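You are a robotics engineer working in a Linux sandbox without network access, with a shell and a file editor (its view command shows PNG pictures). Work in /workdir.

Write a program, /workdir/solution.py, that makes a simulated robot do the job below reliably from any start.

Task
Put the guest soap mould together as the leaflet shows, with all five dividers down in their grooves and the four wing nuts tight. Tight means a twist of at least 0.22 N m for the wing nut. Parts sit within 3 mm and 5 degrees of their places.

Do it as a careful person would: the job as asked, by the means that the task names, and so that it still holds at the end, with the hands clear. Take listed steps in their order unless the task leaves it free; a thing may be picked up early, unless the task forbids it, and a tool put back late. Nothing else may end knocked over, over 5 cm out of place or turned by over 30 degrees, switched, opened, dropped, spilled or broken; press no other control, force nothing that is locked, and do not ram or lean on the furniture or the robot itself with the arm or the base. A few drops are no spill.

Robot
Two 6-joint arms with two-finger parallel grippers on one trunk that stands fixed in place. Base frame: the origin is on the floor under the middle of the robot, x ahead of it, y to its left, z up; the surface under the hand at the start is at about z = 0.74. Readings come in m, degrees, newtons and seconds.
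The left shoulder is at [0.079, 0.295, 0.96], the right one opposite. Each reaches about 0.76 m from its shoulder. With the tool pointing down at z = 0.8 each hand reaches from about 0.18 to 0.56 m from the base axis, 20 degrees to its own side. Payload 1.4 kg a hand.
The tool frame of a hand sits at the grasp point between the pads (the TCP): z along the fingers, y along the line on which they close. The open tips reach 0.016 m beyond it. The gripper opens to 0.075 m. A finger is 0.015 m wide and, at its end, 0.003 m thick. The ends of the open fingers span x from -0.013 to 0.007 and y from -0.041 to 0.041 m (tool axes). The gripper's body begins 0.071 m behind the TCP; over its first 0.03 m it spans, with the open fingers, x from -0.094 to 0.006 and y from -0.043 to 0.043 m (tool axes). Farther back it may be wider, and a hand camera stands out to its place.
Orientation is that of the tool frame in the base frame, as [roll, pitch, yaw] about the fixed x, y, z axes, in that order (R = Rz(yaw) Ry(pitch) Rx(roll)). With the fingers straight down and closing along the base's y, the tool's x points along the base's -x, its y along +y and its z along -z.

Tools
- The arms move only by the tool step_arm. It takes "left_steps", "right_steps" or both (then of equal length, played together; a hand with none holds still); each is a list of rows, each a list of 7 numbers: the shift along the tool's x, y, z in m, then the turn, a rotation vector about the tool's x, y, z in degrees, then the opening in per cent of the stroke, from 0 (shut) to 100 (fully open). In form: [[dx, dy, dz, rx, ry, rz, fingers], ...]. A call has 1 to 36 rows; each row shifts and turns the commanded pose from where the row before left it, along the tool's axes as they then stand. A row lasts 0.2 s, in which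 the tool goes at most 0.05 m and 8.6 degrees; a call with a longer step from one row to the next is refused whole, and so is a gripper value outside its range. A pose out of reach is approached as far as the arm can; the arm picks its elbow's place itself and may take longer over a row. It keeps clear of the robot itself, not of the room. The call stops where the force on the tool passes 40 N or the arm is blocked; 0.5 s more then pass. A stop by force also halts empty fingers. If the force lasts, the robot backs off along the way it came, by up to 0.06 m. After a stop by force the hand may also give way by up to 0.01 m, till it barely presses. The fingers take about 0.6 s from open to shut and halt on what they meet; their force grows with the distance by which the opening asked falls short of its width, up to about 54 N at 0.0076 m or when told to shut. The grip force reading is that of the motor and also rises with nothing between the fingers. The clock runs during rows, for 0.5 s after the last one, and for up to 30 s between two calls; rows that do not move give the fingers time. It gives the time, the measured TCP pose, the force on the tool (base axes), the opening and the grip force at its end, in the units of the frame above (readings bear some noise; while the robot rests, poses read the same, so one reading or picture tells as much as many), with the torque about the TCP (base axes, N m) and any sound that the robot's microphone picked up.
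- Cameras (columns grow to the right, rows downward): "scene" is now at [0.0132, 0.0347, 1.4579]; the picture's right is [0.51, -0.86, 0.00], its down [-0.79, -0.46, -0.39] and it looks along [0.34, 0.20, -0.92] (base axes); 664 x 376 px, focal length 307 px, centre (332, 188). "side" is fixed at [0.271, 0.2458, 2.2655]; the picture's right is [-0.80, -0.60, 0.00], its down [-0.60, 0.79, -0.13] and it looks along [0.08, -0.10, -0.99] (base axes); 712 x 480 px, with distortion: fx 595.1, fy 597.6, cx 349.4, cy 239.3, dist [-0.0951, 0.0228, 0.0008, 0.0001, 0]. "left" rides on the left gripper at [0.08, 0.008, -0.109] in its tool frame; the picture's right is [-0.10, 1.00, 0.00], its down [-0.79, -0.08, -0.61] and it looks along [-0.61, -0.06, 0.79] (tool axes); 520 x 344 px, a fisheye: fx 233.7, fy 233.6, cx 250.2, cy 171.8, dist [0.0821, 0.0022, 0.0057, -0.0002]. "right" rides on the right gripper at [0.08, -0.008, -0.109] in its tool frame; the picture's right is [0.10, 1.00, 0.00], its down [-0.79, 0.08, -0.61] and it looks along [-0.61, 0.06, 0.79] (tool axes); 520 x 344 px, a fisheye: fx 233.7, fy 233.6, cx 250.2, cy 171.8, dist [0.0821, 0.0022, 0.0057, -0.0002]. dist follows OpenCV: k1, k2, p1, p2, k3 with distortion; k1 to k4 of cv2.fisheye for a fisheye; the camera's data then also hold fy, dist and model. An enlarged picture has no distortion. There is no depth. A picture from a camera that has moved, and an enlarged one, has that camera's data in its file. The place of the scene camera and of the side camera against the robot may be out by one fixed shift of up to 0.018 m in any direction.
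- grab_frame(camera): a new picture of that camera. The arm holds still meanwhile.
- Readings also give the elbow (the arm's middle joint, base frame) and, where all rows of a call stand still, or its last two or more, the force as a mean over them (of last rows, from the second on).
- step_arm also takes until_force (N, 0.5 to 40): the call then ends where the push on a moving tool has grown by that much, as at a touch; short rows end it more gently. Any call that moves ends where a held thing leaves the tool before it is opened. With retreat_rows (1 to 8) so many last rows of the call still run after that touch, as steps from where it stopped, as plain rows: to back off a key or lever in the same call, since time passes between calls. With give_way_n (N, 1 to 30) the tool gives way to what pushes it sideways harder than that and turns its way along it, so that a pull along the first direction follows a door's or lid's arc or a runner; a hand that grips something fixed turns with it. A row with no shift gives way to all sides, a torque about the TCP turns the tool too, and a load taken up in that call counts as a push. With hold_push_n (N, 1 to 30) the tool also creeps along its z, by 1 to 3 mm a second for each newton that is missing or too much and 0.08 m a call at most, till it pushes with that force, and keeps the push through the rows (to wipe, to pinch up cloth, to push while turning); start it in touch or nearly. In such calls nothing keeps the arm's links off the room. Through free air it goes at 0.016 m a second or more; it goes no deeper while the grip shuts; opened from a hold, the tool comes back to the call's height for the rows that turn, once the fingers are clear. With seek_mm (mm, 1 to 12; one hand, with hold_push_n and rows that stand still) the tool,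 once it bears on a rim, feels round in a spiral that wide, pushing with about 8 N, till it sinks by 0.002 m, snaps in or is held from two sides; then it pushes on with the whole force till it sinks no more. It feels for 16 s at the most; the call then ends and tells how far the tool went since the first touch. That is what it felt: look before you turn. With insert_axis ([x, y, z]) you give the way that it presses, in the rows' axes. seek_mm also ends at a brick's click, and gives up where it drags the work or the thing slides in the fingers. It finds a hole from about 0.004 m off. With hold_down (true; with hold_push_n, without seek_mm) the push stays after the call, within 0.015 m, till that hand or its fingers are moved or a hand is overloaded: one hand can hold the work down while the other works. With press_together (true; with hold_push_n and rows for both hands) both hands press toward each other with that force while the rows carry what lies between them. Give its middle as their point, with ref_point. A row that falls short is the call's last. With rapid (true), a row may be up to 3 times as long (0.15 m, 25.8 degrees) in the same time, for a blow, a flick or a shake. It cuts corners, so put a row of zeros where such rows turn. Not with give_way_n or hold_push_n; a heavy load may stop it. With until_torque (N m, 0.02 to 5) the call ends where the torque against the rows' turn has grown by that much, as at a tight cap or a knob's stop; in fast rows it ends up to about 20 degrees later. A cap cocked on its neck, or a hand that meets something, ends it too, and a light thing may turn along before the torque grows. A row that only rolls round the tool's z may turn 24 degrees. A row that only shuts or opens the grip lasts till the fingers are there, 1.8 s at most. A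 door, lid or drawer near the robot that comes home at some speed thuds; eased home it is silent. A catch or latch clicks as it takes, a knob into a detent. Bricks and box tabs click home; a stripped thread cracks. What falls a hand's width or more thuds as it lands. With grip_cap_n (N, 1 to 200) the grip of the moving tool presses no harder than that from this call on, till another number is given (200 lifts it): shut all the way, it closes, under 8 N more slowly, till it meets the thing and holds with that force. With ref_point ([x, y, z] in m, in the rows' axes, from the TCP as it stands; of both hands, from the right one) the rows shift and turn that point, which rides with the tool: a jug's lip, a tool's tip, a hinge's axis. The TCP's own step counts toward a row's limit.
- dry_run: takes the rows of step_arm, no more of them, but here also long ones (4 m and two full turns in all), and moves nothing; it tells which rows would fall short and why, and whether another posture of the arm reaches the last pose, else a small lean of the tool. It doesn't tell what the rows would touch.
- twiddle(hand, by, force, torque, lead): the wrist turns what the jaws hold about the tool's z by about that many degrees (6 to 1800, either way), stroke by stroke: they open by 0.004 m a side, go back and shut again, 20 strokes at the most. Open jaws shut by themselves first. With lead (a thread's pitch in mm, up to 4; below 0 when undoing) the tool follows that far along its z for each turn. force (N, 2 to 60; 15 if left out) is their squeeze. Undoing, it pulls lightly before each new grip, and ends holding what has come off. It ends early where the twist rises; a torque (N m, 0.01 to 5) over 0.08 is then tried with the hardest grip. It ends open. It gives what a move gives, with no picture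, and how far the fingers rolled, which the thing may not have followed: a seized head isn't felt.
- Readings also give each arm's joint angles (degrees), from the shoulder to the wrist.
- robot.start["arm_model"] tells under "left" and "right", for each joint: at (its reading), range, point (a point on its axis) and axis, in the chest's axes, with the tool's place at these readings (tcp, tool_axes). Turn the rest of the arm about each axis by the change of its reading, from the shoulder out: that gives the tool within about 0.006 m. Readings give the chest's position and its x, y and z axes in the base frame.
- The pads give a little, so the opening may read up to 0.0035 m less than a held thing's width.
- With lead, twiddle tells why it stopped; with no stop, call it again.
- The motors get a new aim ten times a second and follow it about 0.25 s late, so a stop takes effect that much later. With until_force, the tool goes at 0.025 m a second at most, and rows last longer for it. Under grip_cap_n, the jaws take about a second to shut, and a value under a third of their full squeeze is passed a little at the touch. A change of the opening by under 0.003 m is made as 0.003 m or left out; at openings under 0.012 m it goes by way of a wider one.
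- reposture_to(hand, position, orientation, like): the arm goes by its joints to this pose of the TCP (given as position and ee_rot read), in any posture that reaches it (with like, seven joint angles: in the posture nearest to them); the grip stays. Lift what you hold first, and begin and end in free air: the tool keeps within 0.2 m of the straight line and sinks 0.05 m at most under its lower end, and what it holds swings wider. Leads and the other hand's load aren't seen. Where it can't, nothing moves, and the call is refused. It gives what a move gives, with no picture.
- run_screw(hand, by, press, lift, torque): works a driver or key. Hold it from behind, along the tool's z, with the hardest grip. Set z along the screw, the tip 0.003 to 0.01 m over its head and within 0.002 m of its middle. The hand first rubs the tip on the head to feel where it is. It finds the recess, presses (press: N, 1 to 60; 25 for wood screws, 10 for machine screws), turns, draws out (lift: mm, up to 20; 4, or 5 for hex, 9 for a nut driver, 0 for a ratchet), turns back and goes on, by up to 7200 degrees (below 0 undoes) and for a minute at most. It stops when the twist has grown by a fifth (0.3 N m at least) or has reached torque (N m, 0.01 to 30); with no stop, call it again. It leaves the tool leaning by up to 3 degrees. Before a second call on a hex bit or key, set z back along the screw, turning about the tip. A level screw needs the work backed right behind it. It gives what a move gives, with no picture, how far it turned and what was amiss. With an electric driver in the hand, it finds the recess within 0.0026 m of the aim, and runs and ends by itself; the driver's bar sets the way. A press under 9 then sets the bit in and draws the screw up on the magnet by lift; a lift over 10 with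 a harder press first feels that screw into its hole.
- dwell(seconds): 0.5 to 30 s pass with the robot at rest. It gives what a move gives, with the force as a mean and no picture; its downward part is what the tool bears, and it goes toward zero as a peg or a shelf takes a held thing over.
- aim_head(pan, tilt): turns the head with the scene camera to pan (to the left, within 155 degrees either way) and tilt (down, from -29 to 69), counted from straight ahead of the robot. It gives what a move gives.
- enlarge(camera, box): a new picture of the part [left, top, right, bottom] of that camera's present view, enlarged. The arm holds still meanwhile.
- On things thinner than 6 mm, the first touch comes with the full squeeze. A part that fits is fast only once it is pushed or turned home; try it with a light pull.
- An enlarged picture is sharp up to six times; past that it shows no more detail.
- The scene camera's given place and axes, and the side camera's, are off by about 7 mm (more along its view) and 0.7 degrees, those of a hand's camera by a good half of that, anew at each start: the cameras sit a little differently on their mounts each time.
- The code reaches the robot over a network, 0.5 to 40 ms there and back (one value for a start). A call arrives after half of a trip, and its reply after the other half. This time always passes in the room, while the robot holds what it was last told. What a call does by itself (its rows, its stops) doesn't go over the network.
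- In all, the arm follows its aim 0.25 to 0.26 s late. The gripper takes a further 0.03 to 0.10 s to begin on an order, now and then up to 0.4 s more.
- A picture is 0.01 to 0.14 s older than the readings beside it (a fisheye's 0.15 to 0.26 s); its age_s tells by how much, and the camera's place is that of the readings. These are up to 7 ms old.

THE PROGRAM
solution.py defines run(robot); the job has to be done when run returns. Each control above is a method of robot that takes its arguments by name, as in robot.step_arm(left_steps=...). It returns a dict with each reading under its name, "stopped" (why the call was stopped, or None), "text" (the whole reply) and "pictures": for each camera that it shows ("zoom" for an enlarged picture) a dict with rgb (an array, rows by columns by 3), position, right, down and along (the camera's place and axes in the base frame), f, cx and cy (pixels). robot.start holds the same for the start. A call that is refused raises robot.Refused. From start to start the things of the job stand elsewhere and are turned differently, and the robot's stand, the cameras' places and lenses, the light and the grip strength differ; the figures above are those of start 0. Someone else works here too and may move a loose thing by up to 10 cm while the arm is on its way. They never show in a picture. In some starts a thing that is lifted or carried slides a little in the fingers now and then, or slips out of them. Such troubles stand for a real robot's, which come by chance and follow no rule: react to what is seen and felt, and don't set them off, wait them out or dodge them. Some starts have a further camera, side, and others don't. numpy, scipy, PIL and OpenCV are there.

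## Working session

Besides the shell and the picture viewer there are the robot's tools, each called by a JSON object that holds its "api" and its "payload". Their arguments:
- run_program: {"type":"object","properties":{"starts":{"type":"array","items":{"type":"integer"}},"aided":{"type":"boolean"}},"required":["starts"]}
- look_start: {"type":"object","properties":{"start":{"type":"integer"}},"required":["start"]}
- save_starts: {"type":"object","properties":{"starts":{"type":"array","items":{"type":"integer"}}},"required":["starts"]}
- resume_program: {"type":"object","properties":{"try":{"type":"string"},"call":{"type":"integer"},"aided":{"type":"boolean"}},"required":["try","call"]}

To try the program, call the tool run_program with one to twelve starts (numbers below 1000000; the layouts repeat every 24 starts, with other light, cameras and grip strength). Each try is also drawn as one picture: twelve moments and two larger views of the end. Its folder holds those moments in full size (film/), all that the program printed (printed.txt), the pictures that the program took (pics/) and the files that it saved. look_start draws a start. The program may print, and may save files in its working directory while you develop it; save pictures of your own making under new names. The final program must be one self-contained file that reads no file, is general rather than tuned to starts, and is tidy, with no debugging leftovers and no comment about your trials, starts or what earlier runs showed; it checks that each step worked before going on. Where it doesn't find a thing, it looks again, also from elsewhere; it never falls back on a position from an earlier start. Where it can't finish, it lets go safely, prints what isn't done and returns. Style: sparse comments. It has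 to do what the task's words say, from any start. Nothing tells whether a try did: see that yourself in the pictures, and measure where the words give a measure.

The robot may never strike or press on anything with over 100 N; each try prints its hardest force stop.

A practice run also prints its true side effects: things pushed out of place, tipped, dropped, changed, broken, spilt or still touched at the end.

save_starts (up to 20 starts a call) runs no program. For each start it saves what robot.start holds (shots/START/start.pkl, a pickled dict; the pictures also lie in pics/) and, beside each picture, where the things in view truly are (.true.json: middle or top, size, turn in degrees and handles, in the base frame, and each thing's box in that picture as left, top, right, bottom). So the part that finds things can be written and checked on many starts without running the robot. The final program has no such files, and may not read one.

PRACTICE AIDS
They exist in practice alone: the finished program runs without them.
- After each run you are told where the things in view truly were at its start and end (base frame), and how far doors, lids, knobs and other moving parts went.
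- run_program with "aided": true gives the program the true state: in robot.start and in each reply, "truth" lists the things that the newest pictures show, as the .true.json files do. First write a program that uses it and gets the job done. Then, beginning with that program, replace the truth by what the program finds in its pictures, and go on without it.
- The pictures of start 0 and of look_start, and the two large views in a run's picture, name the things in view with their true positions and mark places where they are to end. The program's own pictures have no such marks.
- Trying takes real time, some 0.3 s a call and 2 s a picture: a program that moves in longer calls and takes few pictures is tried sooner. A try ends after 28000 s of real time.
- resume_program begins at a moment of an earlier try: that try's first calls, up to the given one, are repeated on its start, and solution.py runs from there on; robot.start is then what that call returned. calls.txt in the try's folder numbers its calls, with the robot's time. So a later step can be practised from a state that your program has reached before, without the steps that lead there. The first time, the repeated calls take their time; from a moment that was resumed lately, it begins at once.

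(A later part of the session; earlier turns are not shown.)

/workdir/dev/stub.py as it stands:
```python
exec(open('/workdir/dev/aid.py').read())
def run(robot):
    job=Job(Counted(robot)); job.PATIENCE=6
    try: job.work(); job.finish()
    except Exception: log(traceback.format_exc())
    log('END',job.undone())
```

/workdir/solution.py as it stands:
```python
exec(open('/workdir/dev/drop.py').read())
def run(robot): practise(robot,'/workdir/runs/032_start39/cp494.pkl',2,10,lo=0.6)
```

```bash
cd /workdir && cat src/h_plan.py
```

```text
# ---------------------------------------------------------------- planning

def lattice(solid, spacing=9 * MM):
    """Points on the faces of a solid with eight corners."""
    X = solid.corners.reshape(2, 2, 2, 3)
    for _ in range(3):
        X = np.moveaxis(np.linspace(X[0], X[1], 2 + int(np.linalg.norm(X[1] - X[0], axis=-1).max() / spacing)), 0, 2)
    X[1:-1, 1:-1, 1:-1] = np.nan
    return X[np.isfinite(X[..., 0])]


@lru_cache(None)
def hand_skin(opening):
    lens = unit(lattice(box(-1, 1, -1, 1, -1, 1), 0.45)) * 0.022 + (0.08, 0, -0.109)
    points = [lens + (0, y, 0) for y in (-0.008, 0.008)] + [lattice(box(-0.094, 0.006, -0.045, 0.045, -0.069, -0.068))]
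    points += [lattice(box(-0.09, 0.03, -0.045, 0.045, -0.2, -0.11), 0.03)]
    points += [lattice(solid) + (0, side * opening / 2, 0) for side in (-1, 1) for solid in FINGERS[side].solids[:3]]
    points = np.vstack(points)
    return points[np.unique((points / 0.005).round(), axis=0, return_index=True)[1]]


def spread(T, points):
    return points @ T[..., :3, :3].swapaxes(-1, -2) + T[..., None, :3, 3]


class Ground:
    """The height of everything that the hand must keep clear of."""

    def __init__(self, clutter, parts):
        height = np.full(clutter.shape, TABLE, np.float32)
        for X in sorted((apply(p.world, s.corners) for p in parts for s in p.shape.solids), key=lambda X: X[:, 2].max()):
            paint(height, X, X[:, 2].max())
        self.heights = {0: np.maximum(height, clutter)}

    def gap(self, T, points, margin):
        if margin not in self.heights:
            self.heights[margin] = cv2.dilate(self.heights[0], disc(margin))
        X = spread(T, points)
        return (X[..., 2] - lookup(self.heights[margin], X)).min(-1)

    def crowding(self, T, points):
        return np.where(self.gap(T, points, 2 * MM) < 0, np.inf, sum(0.6 * (self.gap(T, points, m * MM) < 0) for m in (6, 12)))


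def grips(thickness, opening, alongs, heights, leans, yaws=(0, 180)):
    return [(thickness, opening, along, max(height, 1.6 + 5 * abs(np.sin(lean * DEG))), lean, yaw)
            for along, height, lean, yaw in product(alongs, heights, leans, yaws) if height == max(heights) or -30 < lean < 10]


def both_ways(*offsets):
    return sorted({k * x for x in offsets for k in (1, -1)})


def tipped(tip):
    return turn(z=tip[2]) @ turn(x=tip[0])


class Grasps:
    """Tool poses in a part's frame: the fingertips at `along` toward the camera's side and at `height`, leaning by `lean`.

    Where the hand cannot be set square, the closing jaws tip or swivel the part by one of `tips`.
    """

    def __init__(self, rows, tips=(), swivels=(), tall=0, fussy=1.0):
        self.poses = np.array([turn(z=yaw * DEG) @ shift(-along * MM, 0, height * MM) @ DOWN @ turn(y=lean * DEG) @ shift(z=-TIP)
                               for _, _, along, height, lean, yaw in rows])
        thickness, opening, self.along, height, self.lean, _ = np.array(rows).T
        self.thickness, self.openings, self.tall = thickness * MM, opening * MM, tall * MM
        self.tips = np.array([(a, 0, b) for a in both_ways(0, *tips) for b in both_ways(0, *swivels)]) * DEG
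        self.costs = fussy * (((self.along - 8) / 45) ** 2 + ((self.lean + 8) / 25) ** 2 + (height - height.min()) / 18)

    def opening(self, which, tip=(0, 0, 0)):
        return np.round(self.openings[which] + 1.8 * self.tall * np.sin(abs(tip[0])), 3)


LEANS = (15, 0, -10, -18, -26, -34, -42)
STEEP = (0, -12, -20, -28, -36, -42, -48)
GRASPS = dict(long=Grasps(grips(18, 30, both_ways(0, 18, 35, 55, 72), (12, 20), LEANS), (10, 20), tall=42),
              short=Grasps(grips(12, 24, both_ways(0, 12, 32, 46), (13, 22), LEANS), (10, 20, 28, 34), tall=42),
              yellow=Grasps(grips(3.2, 15, both_ways(14, 26, 58, 70), (24, 33), LEANS)),
              blue=Grasps(grips(3.2, 15, both_ways(0, 7, 36, 44, 52), (28, 34), LEANS)),
              bar=Grasps(grips(30, 42, both_ways(0, 10, 38, 52, 70), [2], LEANS), (10, 20), tall=15),
              on_edge=Grasps(grips(15, 27, both_ways(0, 20, 45, 65), (14, 20), LEANS), (10, 20), tall=30),
              nut=Grasps(grips(14.6, 33, [0], [0], STEEP) + grips(3.4, 22, [12.5], [9], STEEP) + grips(34, 48, [-1], [6], (0, -15), (90, 270))
                         + grips(34, 48, [-5], [6], (-28, -38, -46), (90, 270)), (10, 20), (18, 34), 18),
              stud=Grasps(grips(6, 24, [0], [0], (0, -15, -28, -38), range(0, 360, 20)), fussy=0.3))

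STUDS = [np.array([x, y, STUD_TOP]) for x in (-STUD_X, STUD_X) for y in (-STUD_Y, STUD_Y)]
SLOTS = dict(long=[flat(0, -STUD_Y, 0, PLATE), flat(0, STUD_Y, np.pi, PLATE)],
             short=[flat(k * END_X, 0, k * np.pi / 2, PLATE) for k in (-1, 1)],
             yellow=[flat(0, k * CELL_Y, 0, PLATE) for k in (-1, 1)],
             blue=[flat(k * CELL_X, 0, np.pi / 2, PLATE) for k in (0, -1, 1)],
             bar=[flat(k * STUD_X, 0, np.pi / 2, PLATE + WALL_H) for k in (-1, 1)],
             nut=[flat(x, y, 0, PLATE + WALL_H + BAR_H) for x, y, _ in STUDS])
ENTRY = dict(long=STUD_TOP - PLATE, short=WALL_H, yellow=WALL_H, blue=SHAPES["yellow"].size[2],
             bar=STUD_TOP - PLATE - WALL_H, nut=STUD_TOP - PLATE - WALL_H - BAR_H)
TOPPLE = dict(on_edge=shift(y=-0.018) @ turn(x=-38 * DEG) @ shift(y=-BAR_H / 2))
RELAY = 3.0


def approaches(kind):
    """For each way round that a part may sit in its slot, the poses that the arm must manage with it."""
    above = shift(z=ENTRY[kind] + 0.012)
    if kind == "nut":
        return np.array([[above @ turn(z=a * DEG)] + [turn(z=(a - b) * DEG) for b in range(0, 181, 45)] for a in range(0, 180, 12)])
    return np.array([[turn(z=a), above @ turn(z=a)] for a in ((0,) if kind in WALLS else (0, np.pi))])


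def flats(x, y, yaw):
    T = np.tile(np.eye(4), np.shape(x) + (1, 1))
    T[..., 0, 0] = T[..., 1, 1] = np.cos(yaw)
    T[..., 1, 0], T[..., 0, 1] = np.sin(yaw), -np.sin(yaw)
    T[..., 0, 3], T[..., 1, 3], T[..., 2, 3] = x, y, TABLE
    return T


def outline(kind):
    corners = np.c_[rectangle(*SHAPES[kind].size[:2]), [0.001] * 4]
    return np.vstack([np.linspace(p, q, 1 + int(np.linalg.norm(q - p) / 0.012), False) for p, q in zip(corners, np.roll(corners, -1, 0))])


class Move:
    """One arm takes a part with a grasp, tipped if need be, and sets it down at a pose."""

    def __init__(self, cost, part, arm, grasp, tip, goal, slot=None):
        self.cost, self.part, self.arm, self.grasp, self.tip, self.goal, self.slot = cost, part, arm, grasp, tip, goal, slot
        self.origin, self.tries = part.world, 0


class Planner:
    def __init__(self, arms, survey):
        self.arms, self.survey, self.parts = arms, survey, survey.parts
        self.failures = {kind: np.zeros((2, len(grasps.costs))) for kind, grasps in GRASPS.items()}
        self.hemmed_in = set()

    def ground(self, *without, also=()):
        return Ground(self.survey.clutter, [p for p in self.parts if p not in without] + list(also))

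    def discourage(self, move):
        """Makes grasps like that of a move that failed a little dearer."""
        grasps = GRASPS[move.part.kind]
        alike = (grasps.along == grasps.along[move.grasp]) * 0.3 + (grasps.lean == grasps.lean[move.grasp]) * 0.3
        self.failures[move.part.kind][self.arms.index(move.arm)] += 0.2 + alike

    def stances(self, kind, poses, ground=None, tip=(0, 0, 0), which=slice(None), dip=0.0):
        """Costs by arm, case and grasp of holding a part at all the poses of a case."""
        T = poses[..., None, :, :, :] @ GRASPS[kind].poses[which, None]
        costs = np.array([arm.effort(T).max(-1) for arm in self.arms])
        if dip:
            costs = np.maximum(costs, [arm.effort(T[..., -1, :, :] @ shift(z=0.02) @ turn(y=dip)) for arm in self.arms])
        if ground:
            openings = GRASPS[kind].opening(which, tip)
            for opening in set(openings):
                ok = np.isfinite(costs).any(0) & (openings == opening)
                costs[:, ok] += ground.crowding(T[ok][:, slice(None) if kind == "nut" else slice(1)], hand_skin(opening)).max(-1)
        return costs

    def picks(self, part, ground):
        """Costs by arm and grasp of taking the part from where it is, and by how much it must be tipped."""
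        grasps, costs = GRASPS[part.kind], []
        for tip in grasps.tips:
            T = part.world @ tipped(tip)
            extra = abs(tip[0]) / (8 * DEG) + tip.any() + np.where(grasps.thickness < 5 * MM, abs(tip[2]) / (30 * DEG), np.inf if tip[2] else 0)
            costs.append(self.stances(part.kind, np.array([T, shift(z=0.025) @ T]), ground, tip) + extra)
        return np.min(costs, 0) + 0.3 * grasps.costs + self.failures[part.kind], grasps.tips[np.argmin(costs, 0)]

    def fittings(self, kind, slots, ground=None):
        """Costs by arm, slot, way round and grasp of putting a part into slots."""
        grasps = GRASPS[kind]
        which = np.flatnonzero((grasps.lean > -35) & ((grasps.along == 0) | (kind != "nut")))
        poses = slots[..., None, None, :, :] @ approaches(kind)
        costs = np.full((2,) + poses.shape[:-3] + grasps.costs.shape, np.inf)
        costs[..., which] = self.stances(kind, poses, ground, which=which, dip=7 * DEG * (kind in ("short", *DIVIDERS))) + grasps.costs[which]
        return costs

    def options(self, kind, picks, fittings):
        """The cost of each slot for a part, directly or by way of the table."""
        direct = (picks.reshape((2,) + (1,) * (fittings.ndim - 2) + (-1,)) + fittings).min((0, -1, -2))
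        return direct if kind in DIVIDERS else np.minimum(direct, picks.min() + fittings.min((0, -1, -2)) + RELAY)

    def next_move(self, parts, slots):
        """Shares the slots (a dict of poses) out among the parts, and plans the move that comes first."""
        kind, names = parts[0].kind, list(slots)
        picks = [self.picks(part, self.ground(part)) for part in parts]
        fittings = self.fittings(kind, np.array([slots[name] for name in names]), self.ground(*[p for p in parts if p.propped]))
        table = np.minimum([self.options(kind, costs, fittings) for costs, _ in picks], 99)
        for i, j in sorted(zip(*linear_sum_assignment(table)), key=lambda pair: table[pair]):
            total = picks[i][0][:, None] + fittings[:, j]
            a, way, g = np.unravel_index(total.argmin(), total.shape)
            direct = Move(total.min(), parts[i], self.arms[a], g, picks[i][1][a, g], slots[names[j]] @ approaches(kind)[way, int(kind == "nut")], names[j])
            moves = [direct] if direct.cost <= table[i, j] + 1e-6 or kind in DIVIDERS else [direct, self.relay(parts[i], fittings[:, j].min(1))]
            best = min(moves, key=lambda move: move.cost)
            if not np.isfinite(best.cost) and kind not in DIVIDERS and np.isfinite(fittings[:, j].min()) and picks[i][0].min() > 1.5:
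                best = self.relay(parts[i])
            if np.isfinite(best.cost):
                return best
        raise Stuck(f"no way to bring a {parts[0].shape.name} to its place")

    def retightening(self, nut):
        fittings = self.fittings("nut", nut.parent.world @ SLOTS["nut"][nut.slot], self.ground(nut))
        a, way, g = np.unravel_index(fittings.argmin(), fittings.shape)
        if not np.isfinite(fittings.min()):
            raise Stuck("a wing nut on its stud is out of reach")
        return Move(fittings.min(), nut, self.arms[a], g, None, nut.parent.world @ SLOTS["nut"][nut.slot] @ approaches("nut")[way, 1], nut.slot)

    def spots(self, kind, ground, corridor, margin):
        """The free places on the table, and a cost for being near its edge or near other things."""
        inland, rim, step = depth_inside(self.survey.table), outline(kind), margin + MM
        x, y, yaw = np.meshgrid(np.arange(0.2, 0.62, step), np.arange(-0.55, 0.7, step), np.arange(0, 360, 15 + 15 * (kind == "nut")) * DEG)
        spots = flats(*(v[lookup(inland, np.stack([x, y], -1)) > 0.016 + margin] for v in (x, y, yaw)))
        spots = spots[ground.gap(spots, rim[::5], margin) > 0]
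        spots = spots[(ground.gap(spots, rim, margin) > 0) & (lookup(inland, spread(spots, rim)).min(-1) > margin - CELL)]
        if corridor is not None:
            spots = spots[~lookup(cv2.dilate(corridor, disc(margin)), spread(spots, rim)).any(-1)]
        return spots, 0.7 * (ground.gap(spots, rim, 0.028) < 0) + 20 * np.maximum(0.06 - lookup(inland, spots[:, :3, 3]), 0)

    def relay(self, part, onward=None, corridor=None, coming=(), begun=None, margin=0.014):
        """Plans a move to a free spot from which the part can be taken with a grasp that is cheap in `onward`."""
        kind, ground = part.kind, self.ground(part, also=coming)
        picks, tips = self.picks(part, self.ground(part))
        if begun:
            picks = np.full_like(picks, np.inf)
            picks[self.arms.index(begun.arm), begun.grasp] = 0
        if onward is None:
            onward = np.tile(2 * GRASPS[kind].costs, (2, 1))
        spots, extra = self.spots("bar" if kind in TOPPLE else kind, ground, corridor, margin)
        extra += 2 * np.linalg.norm(spots[:, :2, 3] - part.middle[:2], axis=1) + RELAY
        if kind not in WALLS:
            frail = np.zeros_like(self.survey.table)
            for wall in [p for p in self.parts if p.kind in (*WALLS, *DIVIDERS) and p.slot is None]:
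                paint(frail, apply(wall.world, wall.shape.hull.corners), 1)
            frail = cv2.dilate(frail, disc(0.3 * part.shape.size[0]))
            extra += 8 * part.shape.size[0] / 0.172 * lookup(frail, np.linspace(part.middle, spots[:, :3, 3], 12)).mean(0)
        spots = spots @ TOPPLE.get(kind, np.eye(4))
        legs = [(costs, np.unique(np.argsort(costs, 1)[:, :14])) for costs in (picks, onward + 0.3 * GRASPS[kind].costs)]

        def judge(spots, ground):
            cases = np.stack([spots, shift(z=0.03) @ spots], 1) if ground else spots[:, None]
            return [self.stances(kind, cases, ground, which=which) + costs[:, None, which] for costs, which in legs]

        order = np.argsort(extra)
        order = np.r_[order[:3000], order[3000::1 + len(order) // 3000]]
        batches = np.array_split(order, 1 + len(order) // 1000)
        bound = extra[order] + np.concatenate([sum(leg.min((0, 2)) for leg in judge(spots[batch], None)) for batch in batches])
        order, bound = order[np.argsort(bound)], np.sort(bound)
        best = Move(np.inf, part, None, 0, None, None)
        for i in range(0, min(len(order), 1500), 60):
            if not bound[i] < best.cost - 1:
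                break
            batch = order[i:i + 60]
            there, back = judge(spots[batch], ground)
            total = extra[batch] + there.min((0, 2)) + back.min((0, 2))
            k = total.argmin()
            a, g = np.unravel_index(there[:, k].argmin(), there[:, k].shape)
            if total[k] < best.cost:
                best = Move(total[k], part, self.arms[a], legs[0][1][g], tips[a, legs[0][1][g]], spots[batch[k]])
        if best.arm is None and margin > 0.008 and np.isfinite(picks.min()):
            return self.relay(part, onward, corridor, coming, begun, 0.008)
        return best

    def vantages(self, spot):
        """Three poses of one hand, well above everything, from which it sees a spot from other sides than the head."""
        ground, options = self.ground(), {arm: [] for arm in self.arms}
        for arm, yaw, lean in product(self.arms, range(0, 360, 12), (36, 24, 12, 0, -12)):
            T = turn(z=yaw * DEG) @ DOWN @ turn(y=lean * DEG)
            camera = T @ arm.camera.T
            sight = camera[:3, :3] @ unit(np.array([0, -0.12, 1]))
            distance = (spot[2] - TABLE - 0.16 - camera[2, 3]) / sight[2]
            T[:3, 3] = spot - distance * sight - camera[:3, 3]
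            if distance < 0.42 and arm.effort(T) < 1.2 and ground.gap(T, hand_skin(STROKE), 0.014) > 0.02:
                options[arm].append((sight, T))
        arm = max(self.arms, key=lambda arm: len(options[arm]))
        chosen = [(unit(spot - self.survey.camera.T[:3, 3]), None)]
        for _ in range(min(3, len(options[arm]))):
            chosen.append(min(options[arm], key=lambda option: max(option[0] @ sight for sight, _ in chosen) + 0.3 * option[0][2]))
        return [(arm, T) for _, T in sorted(chosen[1:], key=lambda option: arm.chain.angles(option[1])[5])]

    def convenience(self, places, todo, ground=None):
        """What the rest of the job would cost with the base at each of these places."""
        if len(places) > 60:
            return np.concatenate([self.convenience(places[i:i + 60], todo, ground) for i in range(0, len(places), 60)])
        total = np.zeros(len(places))
        for kind, (picks, slots) in sorted(todo.items(), key=lambda item: item[0] != "nut"):
            ok = np.isfinite(total)
            fittings = self.fittings(kind, places[ok, None] @ np.array([SLOTS[kind][i] for i in slots]), ground)
            if kind in ("nut", "bar") or not picks:
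                total[ok] += fittings.min((0, -1, -2)).sum(-1)
            else:
                table = np.array([self.options(kind, costs, fittings) for costs in picks])
                total[ok] += (table.min(0).sum(-1) + table.min(-1).sum(0)) / 2 * (1.5 if kind in DIVIDERS else 1)
        return total

    def corridor(self, base, place):
        mask = np.zeros(self.survey.table.shape, np.uint8)
        paint(mask, np.vstack([apply(T, base.shape.solids[0].corners) for T in (base.world, place)]), 1)
        return cv2.dilate(mask, disc(0.016 if np.any(place != base.world) else CELL))

    def in_the_way(self, corridor, parts):
        return [p for p in parts if lookup(corridor, apply(p.world, p.shape.rows[::3, :3])).any()]

    def choose_place(self, base, loose, slots):
        """The best place for the base, which may be where it stands."""
        todo = {kind: ([c for c in (self.picks(p, self.ground(*loose))[0] for p in loose if p.kind == kind) if np.isfinite(c.min())], free)
                for kind, free in slots.items() if free}
        mobile = [p for p in self.parts if p is base or p.parent is base or (p in loose and p.parent is None)]
        fixed = self.ground(*mobile)
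        inland, rim = depth_inside(self.survey.table), outline("base")
        (x, y), yaw = base.world[:2, 3], yaw_of(base.world)
        steps = np.meshgrid(np.arange(-0.3, 0.065, 0.01), np.arange(-0.16, 0.17, 0.02), np.arange(-20, 21, 10) * DEG)
        dx, dy, dyaw = (v.ravel() for v in steps)
        places = flats(x + dx, y + dy, yaw + dyaw)
        ok = lookup(inland, spread(places, rim)).min(-1) > 0.012
        for t in (0.35, 0.7, 1):
            ok &= fixed.gap(flats(x + t * dx, y + t * dy, yaw + t * dyaw), rim, 0.02 if t == 1 else 0.01) > 0
        places, moving = places[ok], (2 + 8 * np.hypot(dx, 2 * dy) + np.abs(dyaw) / (15 * DEG))[ok]
        nuts = {"nut": ([], slots["nut"] or [0])}
        costs = moving + self.convenience(places, nuts)
        order = np.argsort(costs)[:500]
        for error in (shift(0.012, 0.008), shift(0.012, -0.008)):
            risk = 2 * np.isinf(self.convenience(error @ places[order], nuts))
            moving[order] += risk
            costs[order] += risk
        order = np.argsort(costs)[:300]
        order = order[np.argsort(moving[order] + self.convenience(places[order], todo))[:100]]
        for i in order:
            blocking = self.in_the_way(self.corridor(base, places[i]), loose)
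            moving[i] += sum(5 if p in self.hemmed_in else 1.5 if p.kind in WALLS else 0.8 for p in blocking)
        boxed_in = [p for p in loose if p.parent is None and not p.propped and not np.isfinite(self.picks(p, self.ground(p))[0].min())]
        best = (np.inf, base.world)
        for cost, place in [(0, base.world)] + [(moving[i], places[i]) for i in order]:
            if cost + self.convenience(place[None], todo)[0] < best[0] - 0.3:
                later = dict(todo)
                for kind in set(DIVIDERS) & set(todo):
                    later[kind] = [self.picks(p, self.ground(*mobile, *loose, also=[Node(place, MOULD)]))[0] for p in loose if p.kind == kind], slots[kind]
                cost += sum(min(self.picks(p, self.ground(*mobile, also=[Node(place, MOULD)]))[0].min(), 25) for p in boxed_in)
                best = min(best, (cost + self.convenience(place[None], later, fixed)[0], place), key=lambda b: b[0])
        return best[1]

    def clearing(self, base, place, loose):
        """A move that clears the base's way, or fetches a part that the mould would box in."""
        corridor = self.corridor(base, place)
        for part in loose:
            mould = [Node(place, base.shape if part.kind == "long" else MOULD)]
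            if part.parent is None:
                now, later = (self.picks(part, ground)[0].min() for ground in (self.ground(part), self.ground(part, base, also=mould)))
                if later > now + RELAY or self.in_the_way(corridor, [part]):
                    move = self.relay(part, self.fittings(part.kind, place @ np.array(SLOTS[part.kind])).min((1, 2)), corridor, mould)
                    if np.isfinite(move.cost):
                        return move
                    self.hemmed_in.add(part)
        return None

    def next_drag(self, base, place, slack):
        """A few pulls at studs are thought through, with the base pivoting like a trailer; the first is returned."""
        ground, blocked = self.ground(base), self.ground(base, *[p for p in self.parts if p.parent is base])
        inland, rim = depth_inside(self.survey.table), outline("base")
        studs = np.array(STUDS)
        around = lookup(ground.heights[0], apply(base.world, studs)) - TABLE
        studs[:, 2] = np.maximum(STUD_TOP - 0.018, around + 0.003)
        bare = studs[around < STUD_TOP - 0.008]
        margin = 0.006 if blocked.gap(base.world, rim, 0.008) > 0 else 0.0

        def remaining(T):
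            return np.linalg.norm(apply(T, studs) - apply(place, studs), axis=1).mean()

        beam, best = [(0.0, base.world, None)], (remaining(base.world) - slack, None)
        for _ in range(4):
            grown = []
            for spent, T, first in beam:
                for stud in bare:
                    start, way = apply(T, stud), apply(place, stud) - apply(T, stud)
                    for angle, length in product((0, 0.45, -0.45), {min(v, 1.1 * np.linalg.norm(way)) for v in (0.025, 0.05, 0.09)}):
                        pull = rot(angle * UP) @ unit(way) * length
                        if length < 0.007 or unit(pull) @ unit((start - T[:3, 3]) * (1, 1, 0)) < -0.1:
                            continue
                        path = dragged(T, stud, pull)
                        if blocked.gap(path, rim, margin).min() < 0 or lookup(inland, spread(path, rim)).min() < 0.004:
                            continue
                        ends = np.array([pose(p=start), pose(p=start + pull), pose(p=start + 0.03 * UP)])
                        costs = self.stances("stud", ends, None if first else ground) + GRASPS["stud"].costs
                        a, g = np.unravel_index(costs.argmin(), costs.shape)
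                        if np.isfinite(costs.min()):
                            grown.append((spent + 0.005 + 0.002 * costs.min(), path[-1], first or (self.arms[a], stud, g, pull)))
            beam = sorted(grown, key=lambda b: b[0] + remaining(b[1]))[:10]
            if beam and beam[0][0] + remaining(beam[0][1]) < best[0]:
                best = beam[0][0] + remaining(beam[0][1]), beam[0][2]
        return best[1]


def dragged(T, stud, pull, gyration=0.14, steps=5):
    """The poses of the base while a stud is pulled along a straight line."""
    centre, yaw, path = T[:2, 3].copy(), yaw_of(T), []
    for _ in range(steps):
        lever = np.cross(UP, rot(yaw * UP) @ stud)[:2]
        force = np.linalg.solve(np.eye(2) + np.outer(lever, lever) / gyration ** 2, pull[:2] / steps)
        centre, yaw = centre + force, yaw + lever @ force / gyration ** 2
        path.append((*centre, yaw))
    return flats(*np.transpose(path))
```

```bash
cd /workdir && cp dev/stub.py solution.py && cat dev/aid.py && cat dev/tr.sh && cat dev/fake.py
```

```text
exec(open('/workdir/dev/lib.py').read())
import traceback
LOG=open('log.txt','w'); NPIC=[0]; T0=time.time(); CALLS=[0]
def log(*a): print('%4d %4d'%(time.time()-T0,CALLS[0]),*a,file=LOG,flush=True)
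START=int(os.getcwd().split('start')[-1].split('_')[0]) if 'start' in os.getcwd() else 0
def snap(fit,view,tag):
    NPIC[0]+=1; mosaic([draw(fit,p) for p in view.pictures],f'fit{NPIC[0]:03d}.jpg',cols=len(view.pictures),size=(900,700) if len(view.pictures)>1 else (1040,690))
_fit=Eyes.fit
def fit_logged(self,arm,view,*a,tag='',**k):
    T=arm.tool.T.copy(); old={p:p.T.copy() for p in self.parts}; f=_fit(self,arm,view,*a,**k); snap(f,view,tag)
    log(f'  . fit{NPIC[0]}',arm.hand[0],(untwist(inv(T)@arm.tool.T)/U).round(1),' '.join('%s:%.2f/%d'%(p.kind[:2],*f.support(p)) for p in f.nodes[1:] if sum(m['rim'].sum() for m in f.matches if m['part'] is p)>15))
    if arm.held and arm.held in f.nodes: log('  .    held change',untwist(inv(old[arm.held])@arm.held.T)/U,'sd',np.sqrt(np.diag(f.doubt(arm.held)))/U,'%.2f/%d'%f.support(arm.held))
    return f
Eyes.fit=fit_logged
KNOWN={'stopped','text','clock','position','ee_rot','force','torque','gripper_width','grip_force','joint angles','elbow','chest position','chest axes','head pan, tilt','pictures','truth','mean force'}
TRUTH=[]; BASE=[]; SHOTS=[]
def true_error(job,p):
    c=[t for t in TRUTH if KEY.get(t['name'])==KEY_OF.get(p.kind,p.kind)]
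    if not c or not BASE: return None
    b=BASE[0]; Tb=flat(*b['centre'][:2],yaw_of(job.base.world)+wrap(b['yaw']*DEG-yaw_of(job.base.world),np.pi),b['foot_top_z'][0]); M=job.base.world@inv(Tb)
    t=min(c,key=lambda t:np.linalg.norm(apply(M,t['centre'])-p.middle)); X=apply(p.world,p.shape.hull.corners)[:,2]-job.base.world[2,3]+b['foot_top_z'][0]
    return np.r_[apply(inv(p.world),apply(M,t['centre']))-UP*p.shape.size[2]/2,np.array(t['foot_top_z'])-(X.min(),X.max()),t.get('tilt',0)*MM,np.arccos(min(p.world[2,2],1))/DEG*MM]/MM
_study=Hands.study
def study(self,arm):
    p=arm.held; st=dict(kind=p.kind,T=p.T.copy(),gripped=p.gripped.copy(),cam=arm.camera.T.copy(),width=arm.width)
    f=_study(self,arm); after=p.T; e=true_error(self,p); p.T=st['T']; e0=true_error(self,p); p.T=after
    if e is not None:
        log('  TRUE-model',p.kind,'before',e0.round(1),'after',e.round(1)); st.update(e0=e0,e=e,after=after,shots=SHOTS[-2:],hue=self.eyes.hues[arm.hand],tool=arm.tool.T)
        pickle.dump(st,open(f'study{NPIC[0]:03d}.pkl','wb'))
    return f
Hands.study=study
_insert=Hands.insert
def insert(self,move):
    _insert(self,move); e=true_error(self,move.part)
    if e is not None: log('  TRUE-placed',e.round(1))
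Hands.insert=insert
def say(m):
    g=GRASPS[m.part.kind]; return '%s%s %s c%.1f dx%d l%d%s'%(m.part.kind,'>%d'%m.slot if m.slot is not None else ' RELAY',m.arm.hand[0],m.cost,g.along[m.grasp],g.lean[m.grasp],' tip%d/%d'%tuple(np.round(m.tip[::2]/DEG)) if m.tip is not None and m.tip.any() else '') if m.arm else 'impossible '+m.part.kind
class Counted:
    def __init__(s,r): s.r=r; s.start=r.start; s.Refused=r.Refused
    def __getattr__(s,n):
        f=getattr(s.r,n)
        def g(**k):
            CALLS[0]+=1; r=f(**k)
            if r.get('truth'): TRUTH[:]=r['truth'] if isinstance(r['truth'],list) else r['truth']['things']; BASE[:]=[t for t in TRUTH if t['name']=='mould base'] or BASE
            for k in r.get('pictures',{}): SHOTS.append(r['pictures'][k]); del SHOTS[:-4]
            if r.get('stopped') and 'torque grew' not in r['stopped']: log('  !',n,r['stopped'][:150])
            if 'sound' in r.get('text','').lower() or 'heard' in r.get('text','').lower(): log('  ! sound',[l for l in r['text'].split('\n') if 'sound' in l.lower() or 'heard' in l.lower()])
            return r
        return g
def checkpoint(job):
    st=dict(parts=[(p.kind,p.T,p.slot,p.nominal,job.parts.index(p.parent) if p.parent in job.parts else None) for p in job.parts],
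        arms=[{k:v for k,v in a.__dict__.items() if k in('chain','calibration','aim','q','slack','opening','width')}|dict(cam=a.camera.T,tool=a.tool.T) for a in job.arms],
        done=[p.done for p in job.parts],place=job.place,pulls=job.pulls_left,mount=job.survey.mount,head=job.survey.head,hues=job.eyes.hues,cam=job.survey.camera.T,clutter=job.survey.clutter,table=job.survey.table,working=job.working and job.working.hand,calibrated=[a.hand for a in job.calibrated])
    for a in st['arms']: a['chain']=a['chain'].__dict__; a['calibration']=(a['calibration'].state,a['calibration'].cov)
    import gzip; pickle.dump(st,gzip.open(f'cp{CALLS[0]}.pkl','wb',1)); log('checkpoint')
def restore(robot,path):
    import gzip; st=pickle.load(gzip.open(path,'rb')); reply=robot.start; robot.start=pickle.load(open(f'/workdir/shots/{START%24}/start.pkl','rb'))
    CALLS[0]=int(path.split('cp')[-1][:-4]); job=Job(robot)
    for k,T,slot,nom,_ in st['parts']: p=Part(k,T); p.slot=slot; p.nominal=nom; job.parts.append(p)
    for p,r in zip(job.parts,st['parts']): p.parent=None if r[4] is None else job.parts[r[4]]
    for a,d in zip(job.arms,st['arms']):
        a.chain.__dict__.update(d.pop('chain')); a.calibration.state,a.calibration.cov=d.pop('calibration'); a.camera.T=d.pop('cam'); a.tool.T=d.pop('tool'); a.__dict__.update(d)
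    for p,d in zip(job.parts,st.get('done',[p.slot is not None for p in job.parts])): p.done=d
    job.place,job.pulls_left,job.survey.mount,job.survey.head=st.get('place',job.base.T),st.get('pulls',0),st.get('mount',np.eye(4)),st.get('head')
    job.eyes.hues=st['hues']; job.survey.camera=Node(st['cam']); job.survey.clutter=st['clutter']; job.survey.table=st['table']
    job.working=([a for a in job.arms if a.hand==st['working']]+[None])[0]; job.calibrated=[a for a in job.arms if a.hand in st['calibrated']]
    return job
def nut_shortcut(full=1):
    _stroke,_screw=Threading.stroke,Hands.screw; n=[0]
    def stroke(self):
        self.count=getattr(self,'count',0)+1
        return _stroke(self) or (n[0]>=full and self.count>=1)
    def screw(self,move):
        _screw(self,move)
        if n[0]>=full: move.part.done=True
        n[0]+=move.part.done
    Threading.stroke,Hands.screw=stroke,screw
def dump(job,views,spot):
    import gzip
    pickle.dump(dict(spot=spot,views=[(v.camera.T,{k:(x.astype(np.float16) if k=='rgb' else x) for k,x in v.pictures[0].__dict__.items() if k!='grain'},[b.T for b in v.hiding]) for v in views],parts=[(p.kind,p.world) for p in job.parts],truth=list(TRUTH),base=list(BASE)),gzip.open(f'hunt{CALLS[0]}.pkl','wb',1))
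KEY_OF=dict(on_edge='bar')
for d in /workdir/runs/$1_start*; do echo "== ${d##*/} retries: $(grep -c 'TRUE-model\|  study' $d/log.txt) moves $(grep -c MOVE $d/log.txt)"; grep -n "TROUBLE\|SLID\|END\|Error\|  ! " $d/log.txt | cut -c1-150 | head -${2:-14}; done
exec(open('/workdir/dev/lib.py').read())
class Fake:
    def __init__(s,n):
        s.d=pickle.load(open(f'/workdir/data/survey{n}.pkl','rb')); s.start=pickle.load(open(f'/workdir/shots/{n}/start.pkl','rb')); s.k=0
    def aim_head(s,**k): pass
    def grab_frame(s,camera): s.k=0; return dict(pictures=dict(scene=s.d['full']))
    def enlarge(s,camera,box): s.k+=1; return dict(pictures=dict(zoom=s.d['tiles'][s.k-1]))
def parked(robot):
    arms=[Arm(robot,h) for h in HANDS]
    for a,k in zip(arms,(1,-1)): a.q=np.array([75*k,0,83,97,0,0])*DEG; a.tool.T=a.aim=a.chain.pose(a.q)
    return arms
def overlay(sv):
    im=bright(sv.picture)
    for p in sv.parts: wire(im,sv.picture,sv.camera.T,p,others=sv.parts)
    uv=sv.pixels(np.array([p.middle for p in sv.parts])); lo=np.maximum(uv.min(0)-130,0).astype(int); hi=(uv.max(0)+130).astype(int)
    return im[lo[1]:hi[1],lo[0]:hi[0]]
def load_shot(f):
    d=json.load(open(f[:-4]+'.json')); d['rgb']=cv2.imread(f)[...,::-1].copy(); return d
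class Replay(Fake):
    def __init__(s,run,k=0):
        n=int(run.split('start')[1].split('_')[0]); s.start=pickle.load(open(f'/workdir/shots/{n%24}/start.pkl','rb')); s.k=0
        F=sorted(glob.glob(f'/workdir/runs/{run}/pics/*_scene.png'))[1:]; i=int(os.path.basename(F[k]).split('_')[0])
        s.d=dict(full=load_shot(F[k]),tiles=[load_shot(f'/workdir/runs/{run}/pics/{i+1+t:03d}_zoom.png') for t in range(9)])
```

{"api": "run_program", "payload": {"starts": [43,44,45,46,47,51,63,65], "aided": true}}

```text
start 43: the program ran to its end; ended at 1514 s after 740 calls; force stops 0; side effects: none; picture: runs/035_start43/film.png
truly, at the start (base frame, m): mould base middle [0.447, 0.178, 0.783], turned -88.0 degrees; long mould wall middle [0.443, 0.347, 0.761], turned -177.0 degrees; short mould wall middle [0.244, 0.525, 0.761], turned -78.0 degrees; clamp bar middle [0.235, 0.324, 0.747], turned -105.0 degrees; long mould wall middle [0.478, 0.402, 0.761], turned -178.0 degrees; short mould wall middle [0.352, 0.528, 0.761], turned 9.0 degrees; clamp bar middle [0.294, 0.128, 0.747], turned -104.0 degrees; long divider middle [0.492, -0.017, 0.771], turned 3.0 degrees; long divider middle [0.494, -0.052, 0.771], turned 3.0 degrees; short divider middle [0.496, -0.087, 0.771], turned 3.0 degrees; short divider middle [0.498, -0.122, 0.771], turned 3.0 degrees; short divider middle [0.5, -0.157, 0.771], turned 3.0 degrees; wing nut middle [0.247, -0.049, 0.749], turned 111.0 degrees; wing nut middle [0.295, -0.09, 0.749], turned -66.0 degrees; wing nut middle [0.226, 0.163, 0.749], turned -93.0 degrees; wing nut middle [0.631, 0.048, 0.749], turned 102.0 degrees
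truly, at the end (base frame, m): mould base middle [0.352, 0.138, 0.783], turned -97.0 degrees; long mould wall middle [0.281, 0.147, 0.781], turned -97.0 degrees; short mould wall middle [0.364, 0.228, 0.781], turned 173.0 degrees; clamp bar middle [0.366, 0.245, 0.809], turned 173.0 degrees; long mould wall middle [0.424, 0.129, 0.781], turned 83.0 degrees; short mould wall middle [0.342, 0.048, 0.781], turned -7.0 degrees; clamp bar middle [0.338, 0.031, 0.809], turned 173.0 degrees; long divider middle [0.374, 0.135, 0.785], turned -97.0 degrees; long divider middle [0.332, 0.141, 0.785], turned 83.0 degrees; short divider middle [0.359, 0.181, 0.785], turned -7.0 degrees; short divider middle [0.353, 0.138, 0.785], turned -7.0 degrees; short divider middle [0.348, 0.095, 0.785], turned -7.0 degrees; wing nut middle [0.41, 0.022, 0.826], turned -176.0 degrees; wing nut middle [0.437, 0.236, 0.826], turned 27.0 degrees; wing nut middle [0.267, 0.04, 0.826], turned -21.0 degrees; wing nut middle [0.294, 0.254, 0.826], turned -153.0 degrees

start 44: the program ran to its end; ended at 1566 s after 793 calls; force stops 0; side effects: none; picture: runs/035_start44/film.png
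truly, at the start (base frame, m): mould base middle [0.562, 0.241, 0.783], turned -88.0 degrees; long mould wall middle [0.528, 0.406, 0.761], turned -1.0 degrees; short mould wall middle [0.335, 0.503, 0.761], turned -107.0 degrees; clamp bar middle [0.336, 0.043, 0.747], turned 102.0 degrees; long mould wall middle [0.498, 0.469, 0.761], turned 175.0 degrees; short mould wall middle [0.46, 0.56, 0.761], turned -51.0 degrees; clamp bar middle [0.394, 0.287, 0.747], turned -111.0 degrees; long divider middle [0.576, 0.065, 0.771], turned -10.0 degrees; long divider middle [0.57, 0.03, 0.771], turned -10.0 degrees; short divider middle [0.565, -0.004, 0.771], turned -10.0 degrees; short divider middle [0.559, -0.039, 0.771], turned -10.0 degrees; short divider middle [0.553, -0.073, 0.771], turned -10.0 degrees; wing nut middle [0.309, 0.272, 0.749], turned 121.0 degrees; wing nut middle [0.423, 0.129, 0.749], turned 150.0 degrees; wing nut middle [0.45, -0.105, 0.749], turned -29.0 degrees; wing nut middle [0.43, 0.069, 0.749], turned -27.0 degrees
truly, at the end (base frame, m): mould base middle [0.437, 0.237, 0.783], turned -90.0 degrees; long mould wall middle [0.366, 0.238, 0.781], turned -90.0 degrees; short mould wall middle [0.439, 0.329, 0.781], turned 180.0 degrees; clamp bar middle [0.438, 0.129, 0.809], turned 180.0 degrees; long mould wall middle [0.51, 0.237, 0.781], turned 90.0 degrees; short mould wall middle [0.438, 0.146, 0.781], turned 0.0 degrees; clamp bar middle [0.438, 0.346, 0.809], turned 0.0 degrees; long divider middle [0.46, 0.237, 0.785], turned -90.0 degrees; long divider middle [0.417, 0.238, 0.785], turned -90.0 degrees; short divider middle [0.438, 0.237, 0.785], turned 0.0 degrees; short divider middle [0.438, 0.194, 0.785], turned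 0.0 degrees; short divider middle [0.438, 0.28, 0.785], turned 0.0 degrees; wing nut middle [0.509, 0.129, 0.826], turned -153.0 degrees; wing nut middle [0.366, 0.346, 0.826], turned 53.0 degrees; wing nut middle [0.365, 0.13, 0.826], turned 7.0 degrees; wing nut middle [0.51, 0.345, 0.826], turned 31.0 degrees

start 45: the program ran to its end; ended at 1839 s after 906 calls; force stops 0; side effects: none; picture: runs/035_start45/film.png
truly, at the start (base frame, m): mould base middle [0.509, 0.123, 0.783], turned -95.0 degrees; long mould wall middle [0.496, 0.284, 0.761], turned -178.0 degrees; short mould wall middle [0.513, 0.42, 0.761], turned 4.0 degrees; clamp bar middle [0.291, 0.289, 0.747], turned 103.0 degrees; long mould wall middle [0.495, 0.331, 0.761], turned -178.0 degrees; short mould wall middle [0.437, 0.489, 0.761], turned -15.0 degrees; clamp bar middle [0.372, 0.155, 0.747], turned -91.0 degrees; long divider middle [0.569, -0.048, 0.771], turned -9.0 degrees; long divider middle [0.563, -0.083, 0.771], turned -9.0 degrees; short divider middle [0.558, -0.118, 0.771], turned -9.0 degrees; short divider middle [0.552, -0.152, 0.771], turned -9.0 degrees; short divider middle [0.547, -0.187, 0.771], turned -9.0 degrees; wing nut middle [0.437, -0.114, 0.749], turned -142.0 degrees; wing nut middle [0.326, 0.012, 0.749], turned -79.0 degrees; wing nut middle [0.397, -0.195, 0.749], turned 36.0 degrees; wing nut middle [0.375, 0.033, 0.749], turned -177.0 degrees
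truly, at the end (base frame, m): mould base middle [0.366, 0.102, 0.783], turned -97.0 degrees; long mould wall middle [0.294, 0.111, 0.781], turned -97.0 degrees; short mould wall middle [0.356, 0.011, 0.781], turned -7.0 degrees; clamp bar middle [0.379, 0.209, 0.809], turned 173.0 degrees; long mould wall middle [0.438, 0.093, 0.781], turned 83.0 degrees; short mould wall middle [0.377, 0.192, 0.781], turned 173.0 degrees; clamp bar middle [0.354, -0.005, 0.809], turned 174.0 degrees; long divider middle [0.388, 0.099, 0.785], turned 84.0 degrees; long divider middle [0.345, 0.104, 0.785], turned 84.0 degrees; short divider middle [0.371, 0.145, 0.785], turned -7.0 degrees; short divider middle [0.367, 0.101, 0.785], turned -7.0 degrees; short divider middle [0.362, 0.058, 0.785], turned -7.0 degrees; wing nut middle [0.425, -0.014, 0.826], turned -102.0 degrees; wing nut middle [0.45, 0.201, 0.826], turned 28.0 degrees; wing nut middle [0.282, 0.003, 0.826], turned 100.0 degrees; wing nut middle [0.307, 0.217, 0.826], turned -156.0 degrees

start 46: the program ran to its end; ended at 1705 s after 811 calls; force stops 0; side effects: none; picture: runs/035_start46/film.png
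truly, at the start (base frame, m): mould base middle [0.489, 0.167, 0.783], turned -88.0 degrees; long mould wall middle [0.471, 0.347, 0.761], turned -178.0 degrees; short mould wall middle [0.317, 0.509, 0.761], turned 123.0 degrees; clamp bar middle [0.26, 0.288, 0.747], turned 79.0 degrees; long mould wall middle [0.554, 0.415, 0.761], turned -167.0 degrees; short mould wall middle [0.523, 0.486, 0.761], turned 174.0 degrees; clamp bar middle [0.338, 0.147, 0.747], turned -81.0 degrees; long divider middle [0.531, -0.013, 0.771], turned -12.0 degrees; long divider middle [0.523, -0.047, 0.771], turned -12.0 degrees; short divider middle [0.516, -0.081, 0.771], turned -12.0 degrees; short divider middle [0.508, -0.115, 0.771], turned -12.0 degrees; short divider middle [0.501, -0.15, 0.771], turned -12.0 degrees; wing nut middle [0.329, 0.012, 0.749], turned -56.0 degrees; wing nut middle [0.325, -0.117, 0.749], turned 164.0 degrees; wing nut middle [0.616, 0.06, 0.749], turned 42.0 degrees; wing nut middle [0.404, -0.081, 0.749], turned -121.0 degrees
truly, at the end (base frame, m): mould base middle [0.347, 0.148, 0.783], turned -89.0 degrees; long mould wall middle [0.275, 0.146, 0.781], turned -89.0 degrees; short mould wall middle [0.35, 0.057, 0.781], turned 2.0 degrees; clamp bar middle [0.35, 0.04, 0.809], turned -179.0 degrees; long mould wall middle [0.42, 0.15, 0.781], turned 91.0 degrees; short mould wall middle [0.346, 0.239, 0.781], turned -178.0 degrees; clamp bar middle [0.344, 0.256, 0.809], turned 1.0 degrees; long divider middle [0.37, 0.148, 0.785], turned -89.0 degrees; long divider middle [0.327, 0.147, 0.785], turned 91.0 degrees; short divider middle [0.347, 0.19, 0.785], turned 2.0 degrees; short divider middle [0.348, 0.148, 0.785], turned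 2.0 degrees; short divider middle [0.349, 0.104, 0.785], turned 2.0 degrees; wing nut middle [0.422, 0.042, 0.826], turned 83.0 degrees; wing nut middle [0.417, 0.258, 0.826], turned -143.0 degrees; wing nut middle [0.273, 0.254, 0.826], turned -158.0 degrees; wing nut middle [0.278, 0.038, 0.826], turned -85.0 degrees

start 47: the program ran to its end; ended at 1919 s after 1106 calls; force stops 0; side effects: none; picture: runs/035_start47/film.png
truly, at the start (base frame, m): mould base middle [0.556, 0.091, 0.783], turned -87.0 degrees; long mould wall middle [0.432, 0.261, 0.761], turned 179.0 degrees; short mould wall middle [0.468, 0.415, 0.761], turned 15.0 degrees; clamp bar middle [0.302, 0.116, 0.747], turned -88.0 degrees; long mould wall middle [0.485, 0.307, 0.761], turned -180.0 degrees; short mould wall middle [0.687, 0.399, 0.761], turned -117.0 degrees; clamp bar middle [0.389, 0.138, 0.747], turned -89.0 degrees; long divider middle [0.534, -0.09, 0.771], turned 3.0 degrees; long divider middle [0.536, -0.125, 0.771], turned 3.0 degrees; short divider middle [0.538, -0.16, 0.771], turned 3.0 degrees; short divider middle [0.54, -0.195, 0.771], turned 3.0 degrees; short divider middle [0.542, -0.23, 0.771], turned 3.0 degrees; wing nut middle [0.35, -0.097, 0.749], turned 142.0 degrees; wing nut middle [0.414, -0.051, 0.749], turned 174.0 degrees; wing nut middle [0.352, -0.189, 0.749], turned 146.0 degrees; wing nut middle [0.25, 0.111, 0.749], turned -106.0 degrees
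truly, at the end (base frame, m): mould base middle [0.375, 0.062, 0.783], turned -100.0 degrees; long mould wall middle [0.304, 0.076, 0.781], turned -100.0 degrees; short mould wall middle [0.358, -0.028, 0.781], turned -11.0 degrees; clamp bar middle [0.356, -0.044, 0.809], turned -10.0 degrees; long mould wall middle [0.446, 0.048, 0.781], turned 80.0 degrees; short mould wall middle [0.391, 0.151, 0.781], turned 169.0 degrees; clamp bar middle [0.394, 0.168, 0.809], turned -11.0 degrees; long divider middle [0.395, 0.058, 0.785], turned 80.0 degrees; long divider middle [0.353, 0.066, 0.785], turned 80.0 degrees; short divider middle [0.382, 0.104, 0.785], turned -11.0 degrees; short divider middle [0.374, 0.062, 0.785], turned -11.0 degrees; short divider middle [0.366, 0.019, 0.785], turned -11.0 degrees; wing nut middle [0.285, -0.032, 0.826], turned 71.0 degrees; wing nut middle [0.426, -0.058, 0.826], turned 73.0 degrees; wing nut middle [0.465, 0.155, 0.829], turned -110.0 degrees; wing nut middle [0.324, 0.181, 0.826], turned -33.0 degrees
Not done: 1 x wing nut

start 51: the program ran to its end; ended at 1823 s after 970 calls; force stops 0; side effects: none; picture: runs/035_start51/film.png
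truly, at the start (base frame, m): mould base middle [0.539, 0.166, 0.783], turned -85.0 degrees; long mould wall middle [0.507, 0.356, 0.761], turned 7.0 degrees; short mould wall middle [0.296, 0.401, 0.761], turned 95.0 degrees; clamp bar middle [0.282, 0.173, 0.747], turned -81.0 degrees; long mould wall middle [0.485, 0.407, 0.761], turned 180.0 degrees; short mould wall middle [0.389, 0.497, 0.761], turned -147.0 degrees; clamp bar middle [0.372, 0.183, 0.747], turned -88.0 degrees; long divider middle [0.552, -0.016, 0.771], turned 4.0 degrees; long divider middle [0.554, -0.051, 0.771], turned 4.0 degrees; short divider middle [0.556, -0.085, 0.771], turned 4.0 degrees; short divider middle [0.559, -0.12, 0.771], turned 4.0 degrees; short divider middle [0.561, -0.155, 0.771], turned 4.0 degrees; wing nut middle [0.31, -0.149, 0.749], turned -130.0 degrees; wing nut middle [0.267, -0.022, 0.749], turned 165.0 degrees; wing nut middle [0.365, -0.027, 0.749], turned -93.0 degrees; wing nut middle [0.386, -0.159, 0.749], turned 76.0 degrees
truly, at the end (base frame, m): mould base middle [0.375, 0.105, 0.783], turned -77.0 degrees; long mould wall middle [0.305, 0.09, 0.781], turned -78.0 degrees; short mould wall middle [0.396, 0.016, 0.781], turned 12.0 degrees; clamp bar middle [0.352, 0.21, 0.809], turned 12.0 degrees; long mould wall middle [0.447, 0.12, 0.781], turned 103.0 degrees; short mould wall middle [0.357, 0.194, 0.781], turned -168.0 degrees; clamp bar middle [0.399, -0.001, 0.809], turned 12.0 degrees; long divider middle [0.397, 0.11, 0.785], turned 103.0 degrees; long divider middle [0.355, 0.101, 0.785], turned 103.0 degrees; short divider middle [0.366, 0.147, 0.785], turned 12.0 degrees; short divider middle [0.376, 0.105, 0.785], turned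 12.0 degrees; short divider middle [0.385, 0.063, 0.785], turned 12.0 degrees; wing nut middle [0.469, 0.015, 0.826], turned 68.0 degrees; wing nut middle [0.282, 0.195, 0.826], turned -165.0 degrees; wing nut middle [0.422, 0.226, 0.826], turned 55.0 degrees; wing nut middle [0.329, -0.016, 0.826], turned 81.0 degrees
Not done: 1 x wing nut

start 63: the program ran to its end; ended at 1709 s after 1027 calls; force stops 0; side effects: none; picture: runs/035_start63/film.png
truly, at the start (base frame, m): mould base middle [0.565, 0.135, 0.783], turned -180.0 degrees; long mould wall middle [0.617, 0.39, 0.761], turned 3.0 degrees; short mould wall middle [0.44, 0.465, 0.761], turned 74.0 degrees; clamp bar middle [0.338, 0.131, 0.747], turned 91.0 degrees; long mould wall middle [0.333, 0.432, 0.761], turned -75.0 degrees; short mould wall middle [0.586, 0.457, 0.761], turned -152.0 degrees; clamp bar middle [0.405, 0.255, 0.747], turned -91.0 degrees; long divider middle [0.551, -0.008, 0.771], turned -10.0 degrees; long divider middle [0.545, -0.043, 0.771], turned -10.0 degrees; short divider middle [0.539, -0.077, 0.771], turned -10.0 degrees; short divider middle [0.533, -0.112, 0.771], turned -10.0 degrees; short divider middle [0.527, -0.146, 0.771], turned -10.0 degrees; wing nut middle [0.402, -0.113, 0.749], turned 15.0 degrees; wing nut middle [0.324, -0.116, 0.749], turned 44.0 degrees; wing nut middle [0.355, -0.019, 0.749], turned 91.0 degrees; wing nut middle [0.328, 0.256, 0.749], turned 76.0 degrees
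truly, at the end (base frame, m): mould base middle [0.425, 0.214, 0.783], turned 178.0 degrees; long mould wall middle [0.427, 0.286, 0.781], turned 178.0 degrees; short mould wall middle [0.334, 0.216, 0.781], turned -92.0 degrees; clamp bar middle [0.317, 0.217, 0.809], turned 88.0 degrees; long mould wall middle [0.423, 0.141, 0.781], turned -2.0 degrees; short mould wall middle [0.516, 0.211, 0.781], turned 88.0 degrees; clamp bar middle [0.533, 0.21, 0.809], turned 88.0 degrees; long divider middle [0.424, 0.192, 0.785], turned -2.0 degrees; long divider middle [0.425, 0.235, 0.785], turned -2.0 degrees; short divider middle [0.468, 0.212, 0.785], turned -92.0 degrees; short divider middle [0.425, 0.214, 0.785], turned -92.0 degrees; short divider middle [0.382, 0.215, 0.785], turned 88.0 degrees; wing nut middle [0.319, 0.289, 0.826], turned 36.0 degrees; wing nut middle [0.535, 0.282, 0.826], turned 19.0 degrees; wing nut middle [0.314, 0.145, 0.83], turned -36.0 degrees; wing nut middle [0.53, 0.138, 0.826], turned 15.0 degrees
Not done: 1 x wing nut

start 65: the program ran to its end; ended at 3202 s after 2067 calls; force stops 1, the hardest at 40 N; side effects: none; picture: runs/035_start65/film.png
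truly, at the start (base frame, m): mould base middle [0.626, 0.081, 0.783], turned -82.0 degrees; long mould wall middle [0.561, 0.258, 0.761], turned 173.0 degrees; short mould wall middle [0.465, 0.363, 0.761], turned 180.0 degrees; clamp bar middle [0.381, 0.204, 0.747], turned -86.0 degrees; long mould wall middle [0.561, 0.32, 0.761], turned -178.0 degrees; short mould wall middle [0.533, 0.431, 0.761], turned -14.0 degrees; clamp bar middle [0.447, 0.127, 0.747], turned -86.0 degrees; long divider middle [0.557, -0.122, 0.771], turned 18.0 degrees; long divider middle [0.568, -0.155, 0.771], turned 18.0 degrees; short divider middle [0.579, -0.189, 0.771], turned 18.0 degrees; short divider middle [0.59, -0.222, 0.771], turned 18.0 degrees; short divider middle [0.601, -0.255, 0.771], turned 18.0 degrees; wing nut middle [0.401, -0.178, 0.749], turned 178.0 degrees; wing nut middle [0.441, -0.259, 0.749], turned 94.0 degrees; wing nut middle [0.403, -0.003, 0.749], turned 36.0 degrees; wing nut middle [0.387, -0.105, 0.749], turned -114.0 degrees
truly, at the end (base frame, m): mould base middle [0.441, 0.039, 0.783], turned -95.0 degrees; long mould wall middle [0.513, 0.032, 0.781], turned 85.0 degrees; short mould wall middle [0.449, 0.129, 0.781], turned 175.0 degrees; clamp bar middle [0.45, 0.146, 0.809], turned -5.0 degrees; long mould wall middle [0.369, 0.045, 0.781], turned -95.0 degrees; short mould wall middle [0.433, -0.052, 0.781], turned -5.0 degrees; clamp bar middle [0.431, -0.07, 0.809], turned -5.0 degrees; long divider middle [0.419, 0.041, 0.785], turned 85.0 degrees; long divider middle [0.462, 0.037, 0.785], turned 85.0 degrees; short divider middle [0.444, 0.081, 0.785], turned -5.0 degrees; short divider middle [0.437, -0.005, 0.785],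 turned -5.0 degrees; short divider middle [0.441, 0.038, 0.785], turned -5.0 degrees; wing nut middle [0.36, -0.063, 0.826], turned -104.0 degrees; wing nut middle [0.504, -0.075, 0.826], turned 0.0 degrees; wing nut middle [0.382, -0.15, 0.749], turned 150.0 degrees; wing nut middle [0.378, 0.152, 0.826], turned -179.0 degrees
Not done: 1 x wing nut
```

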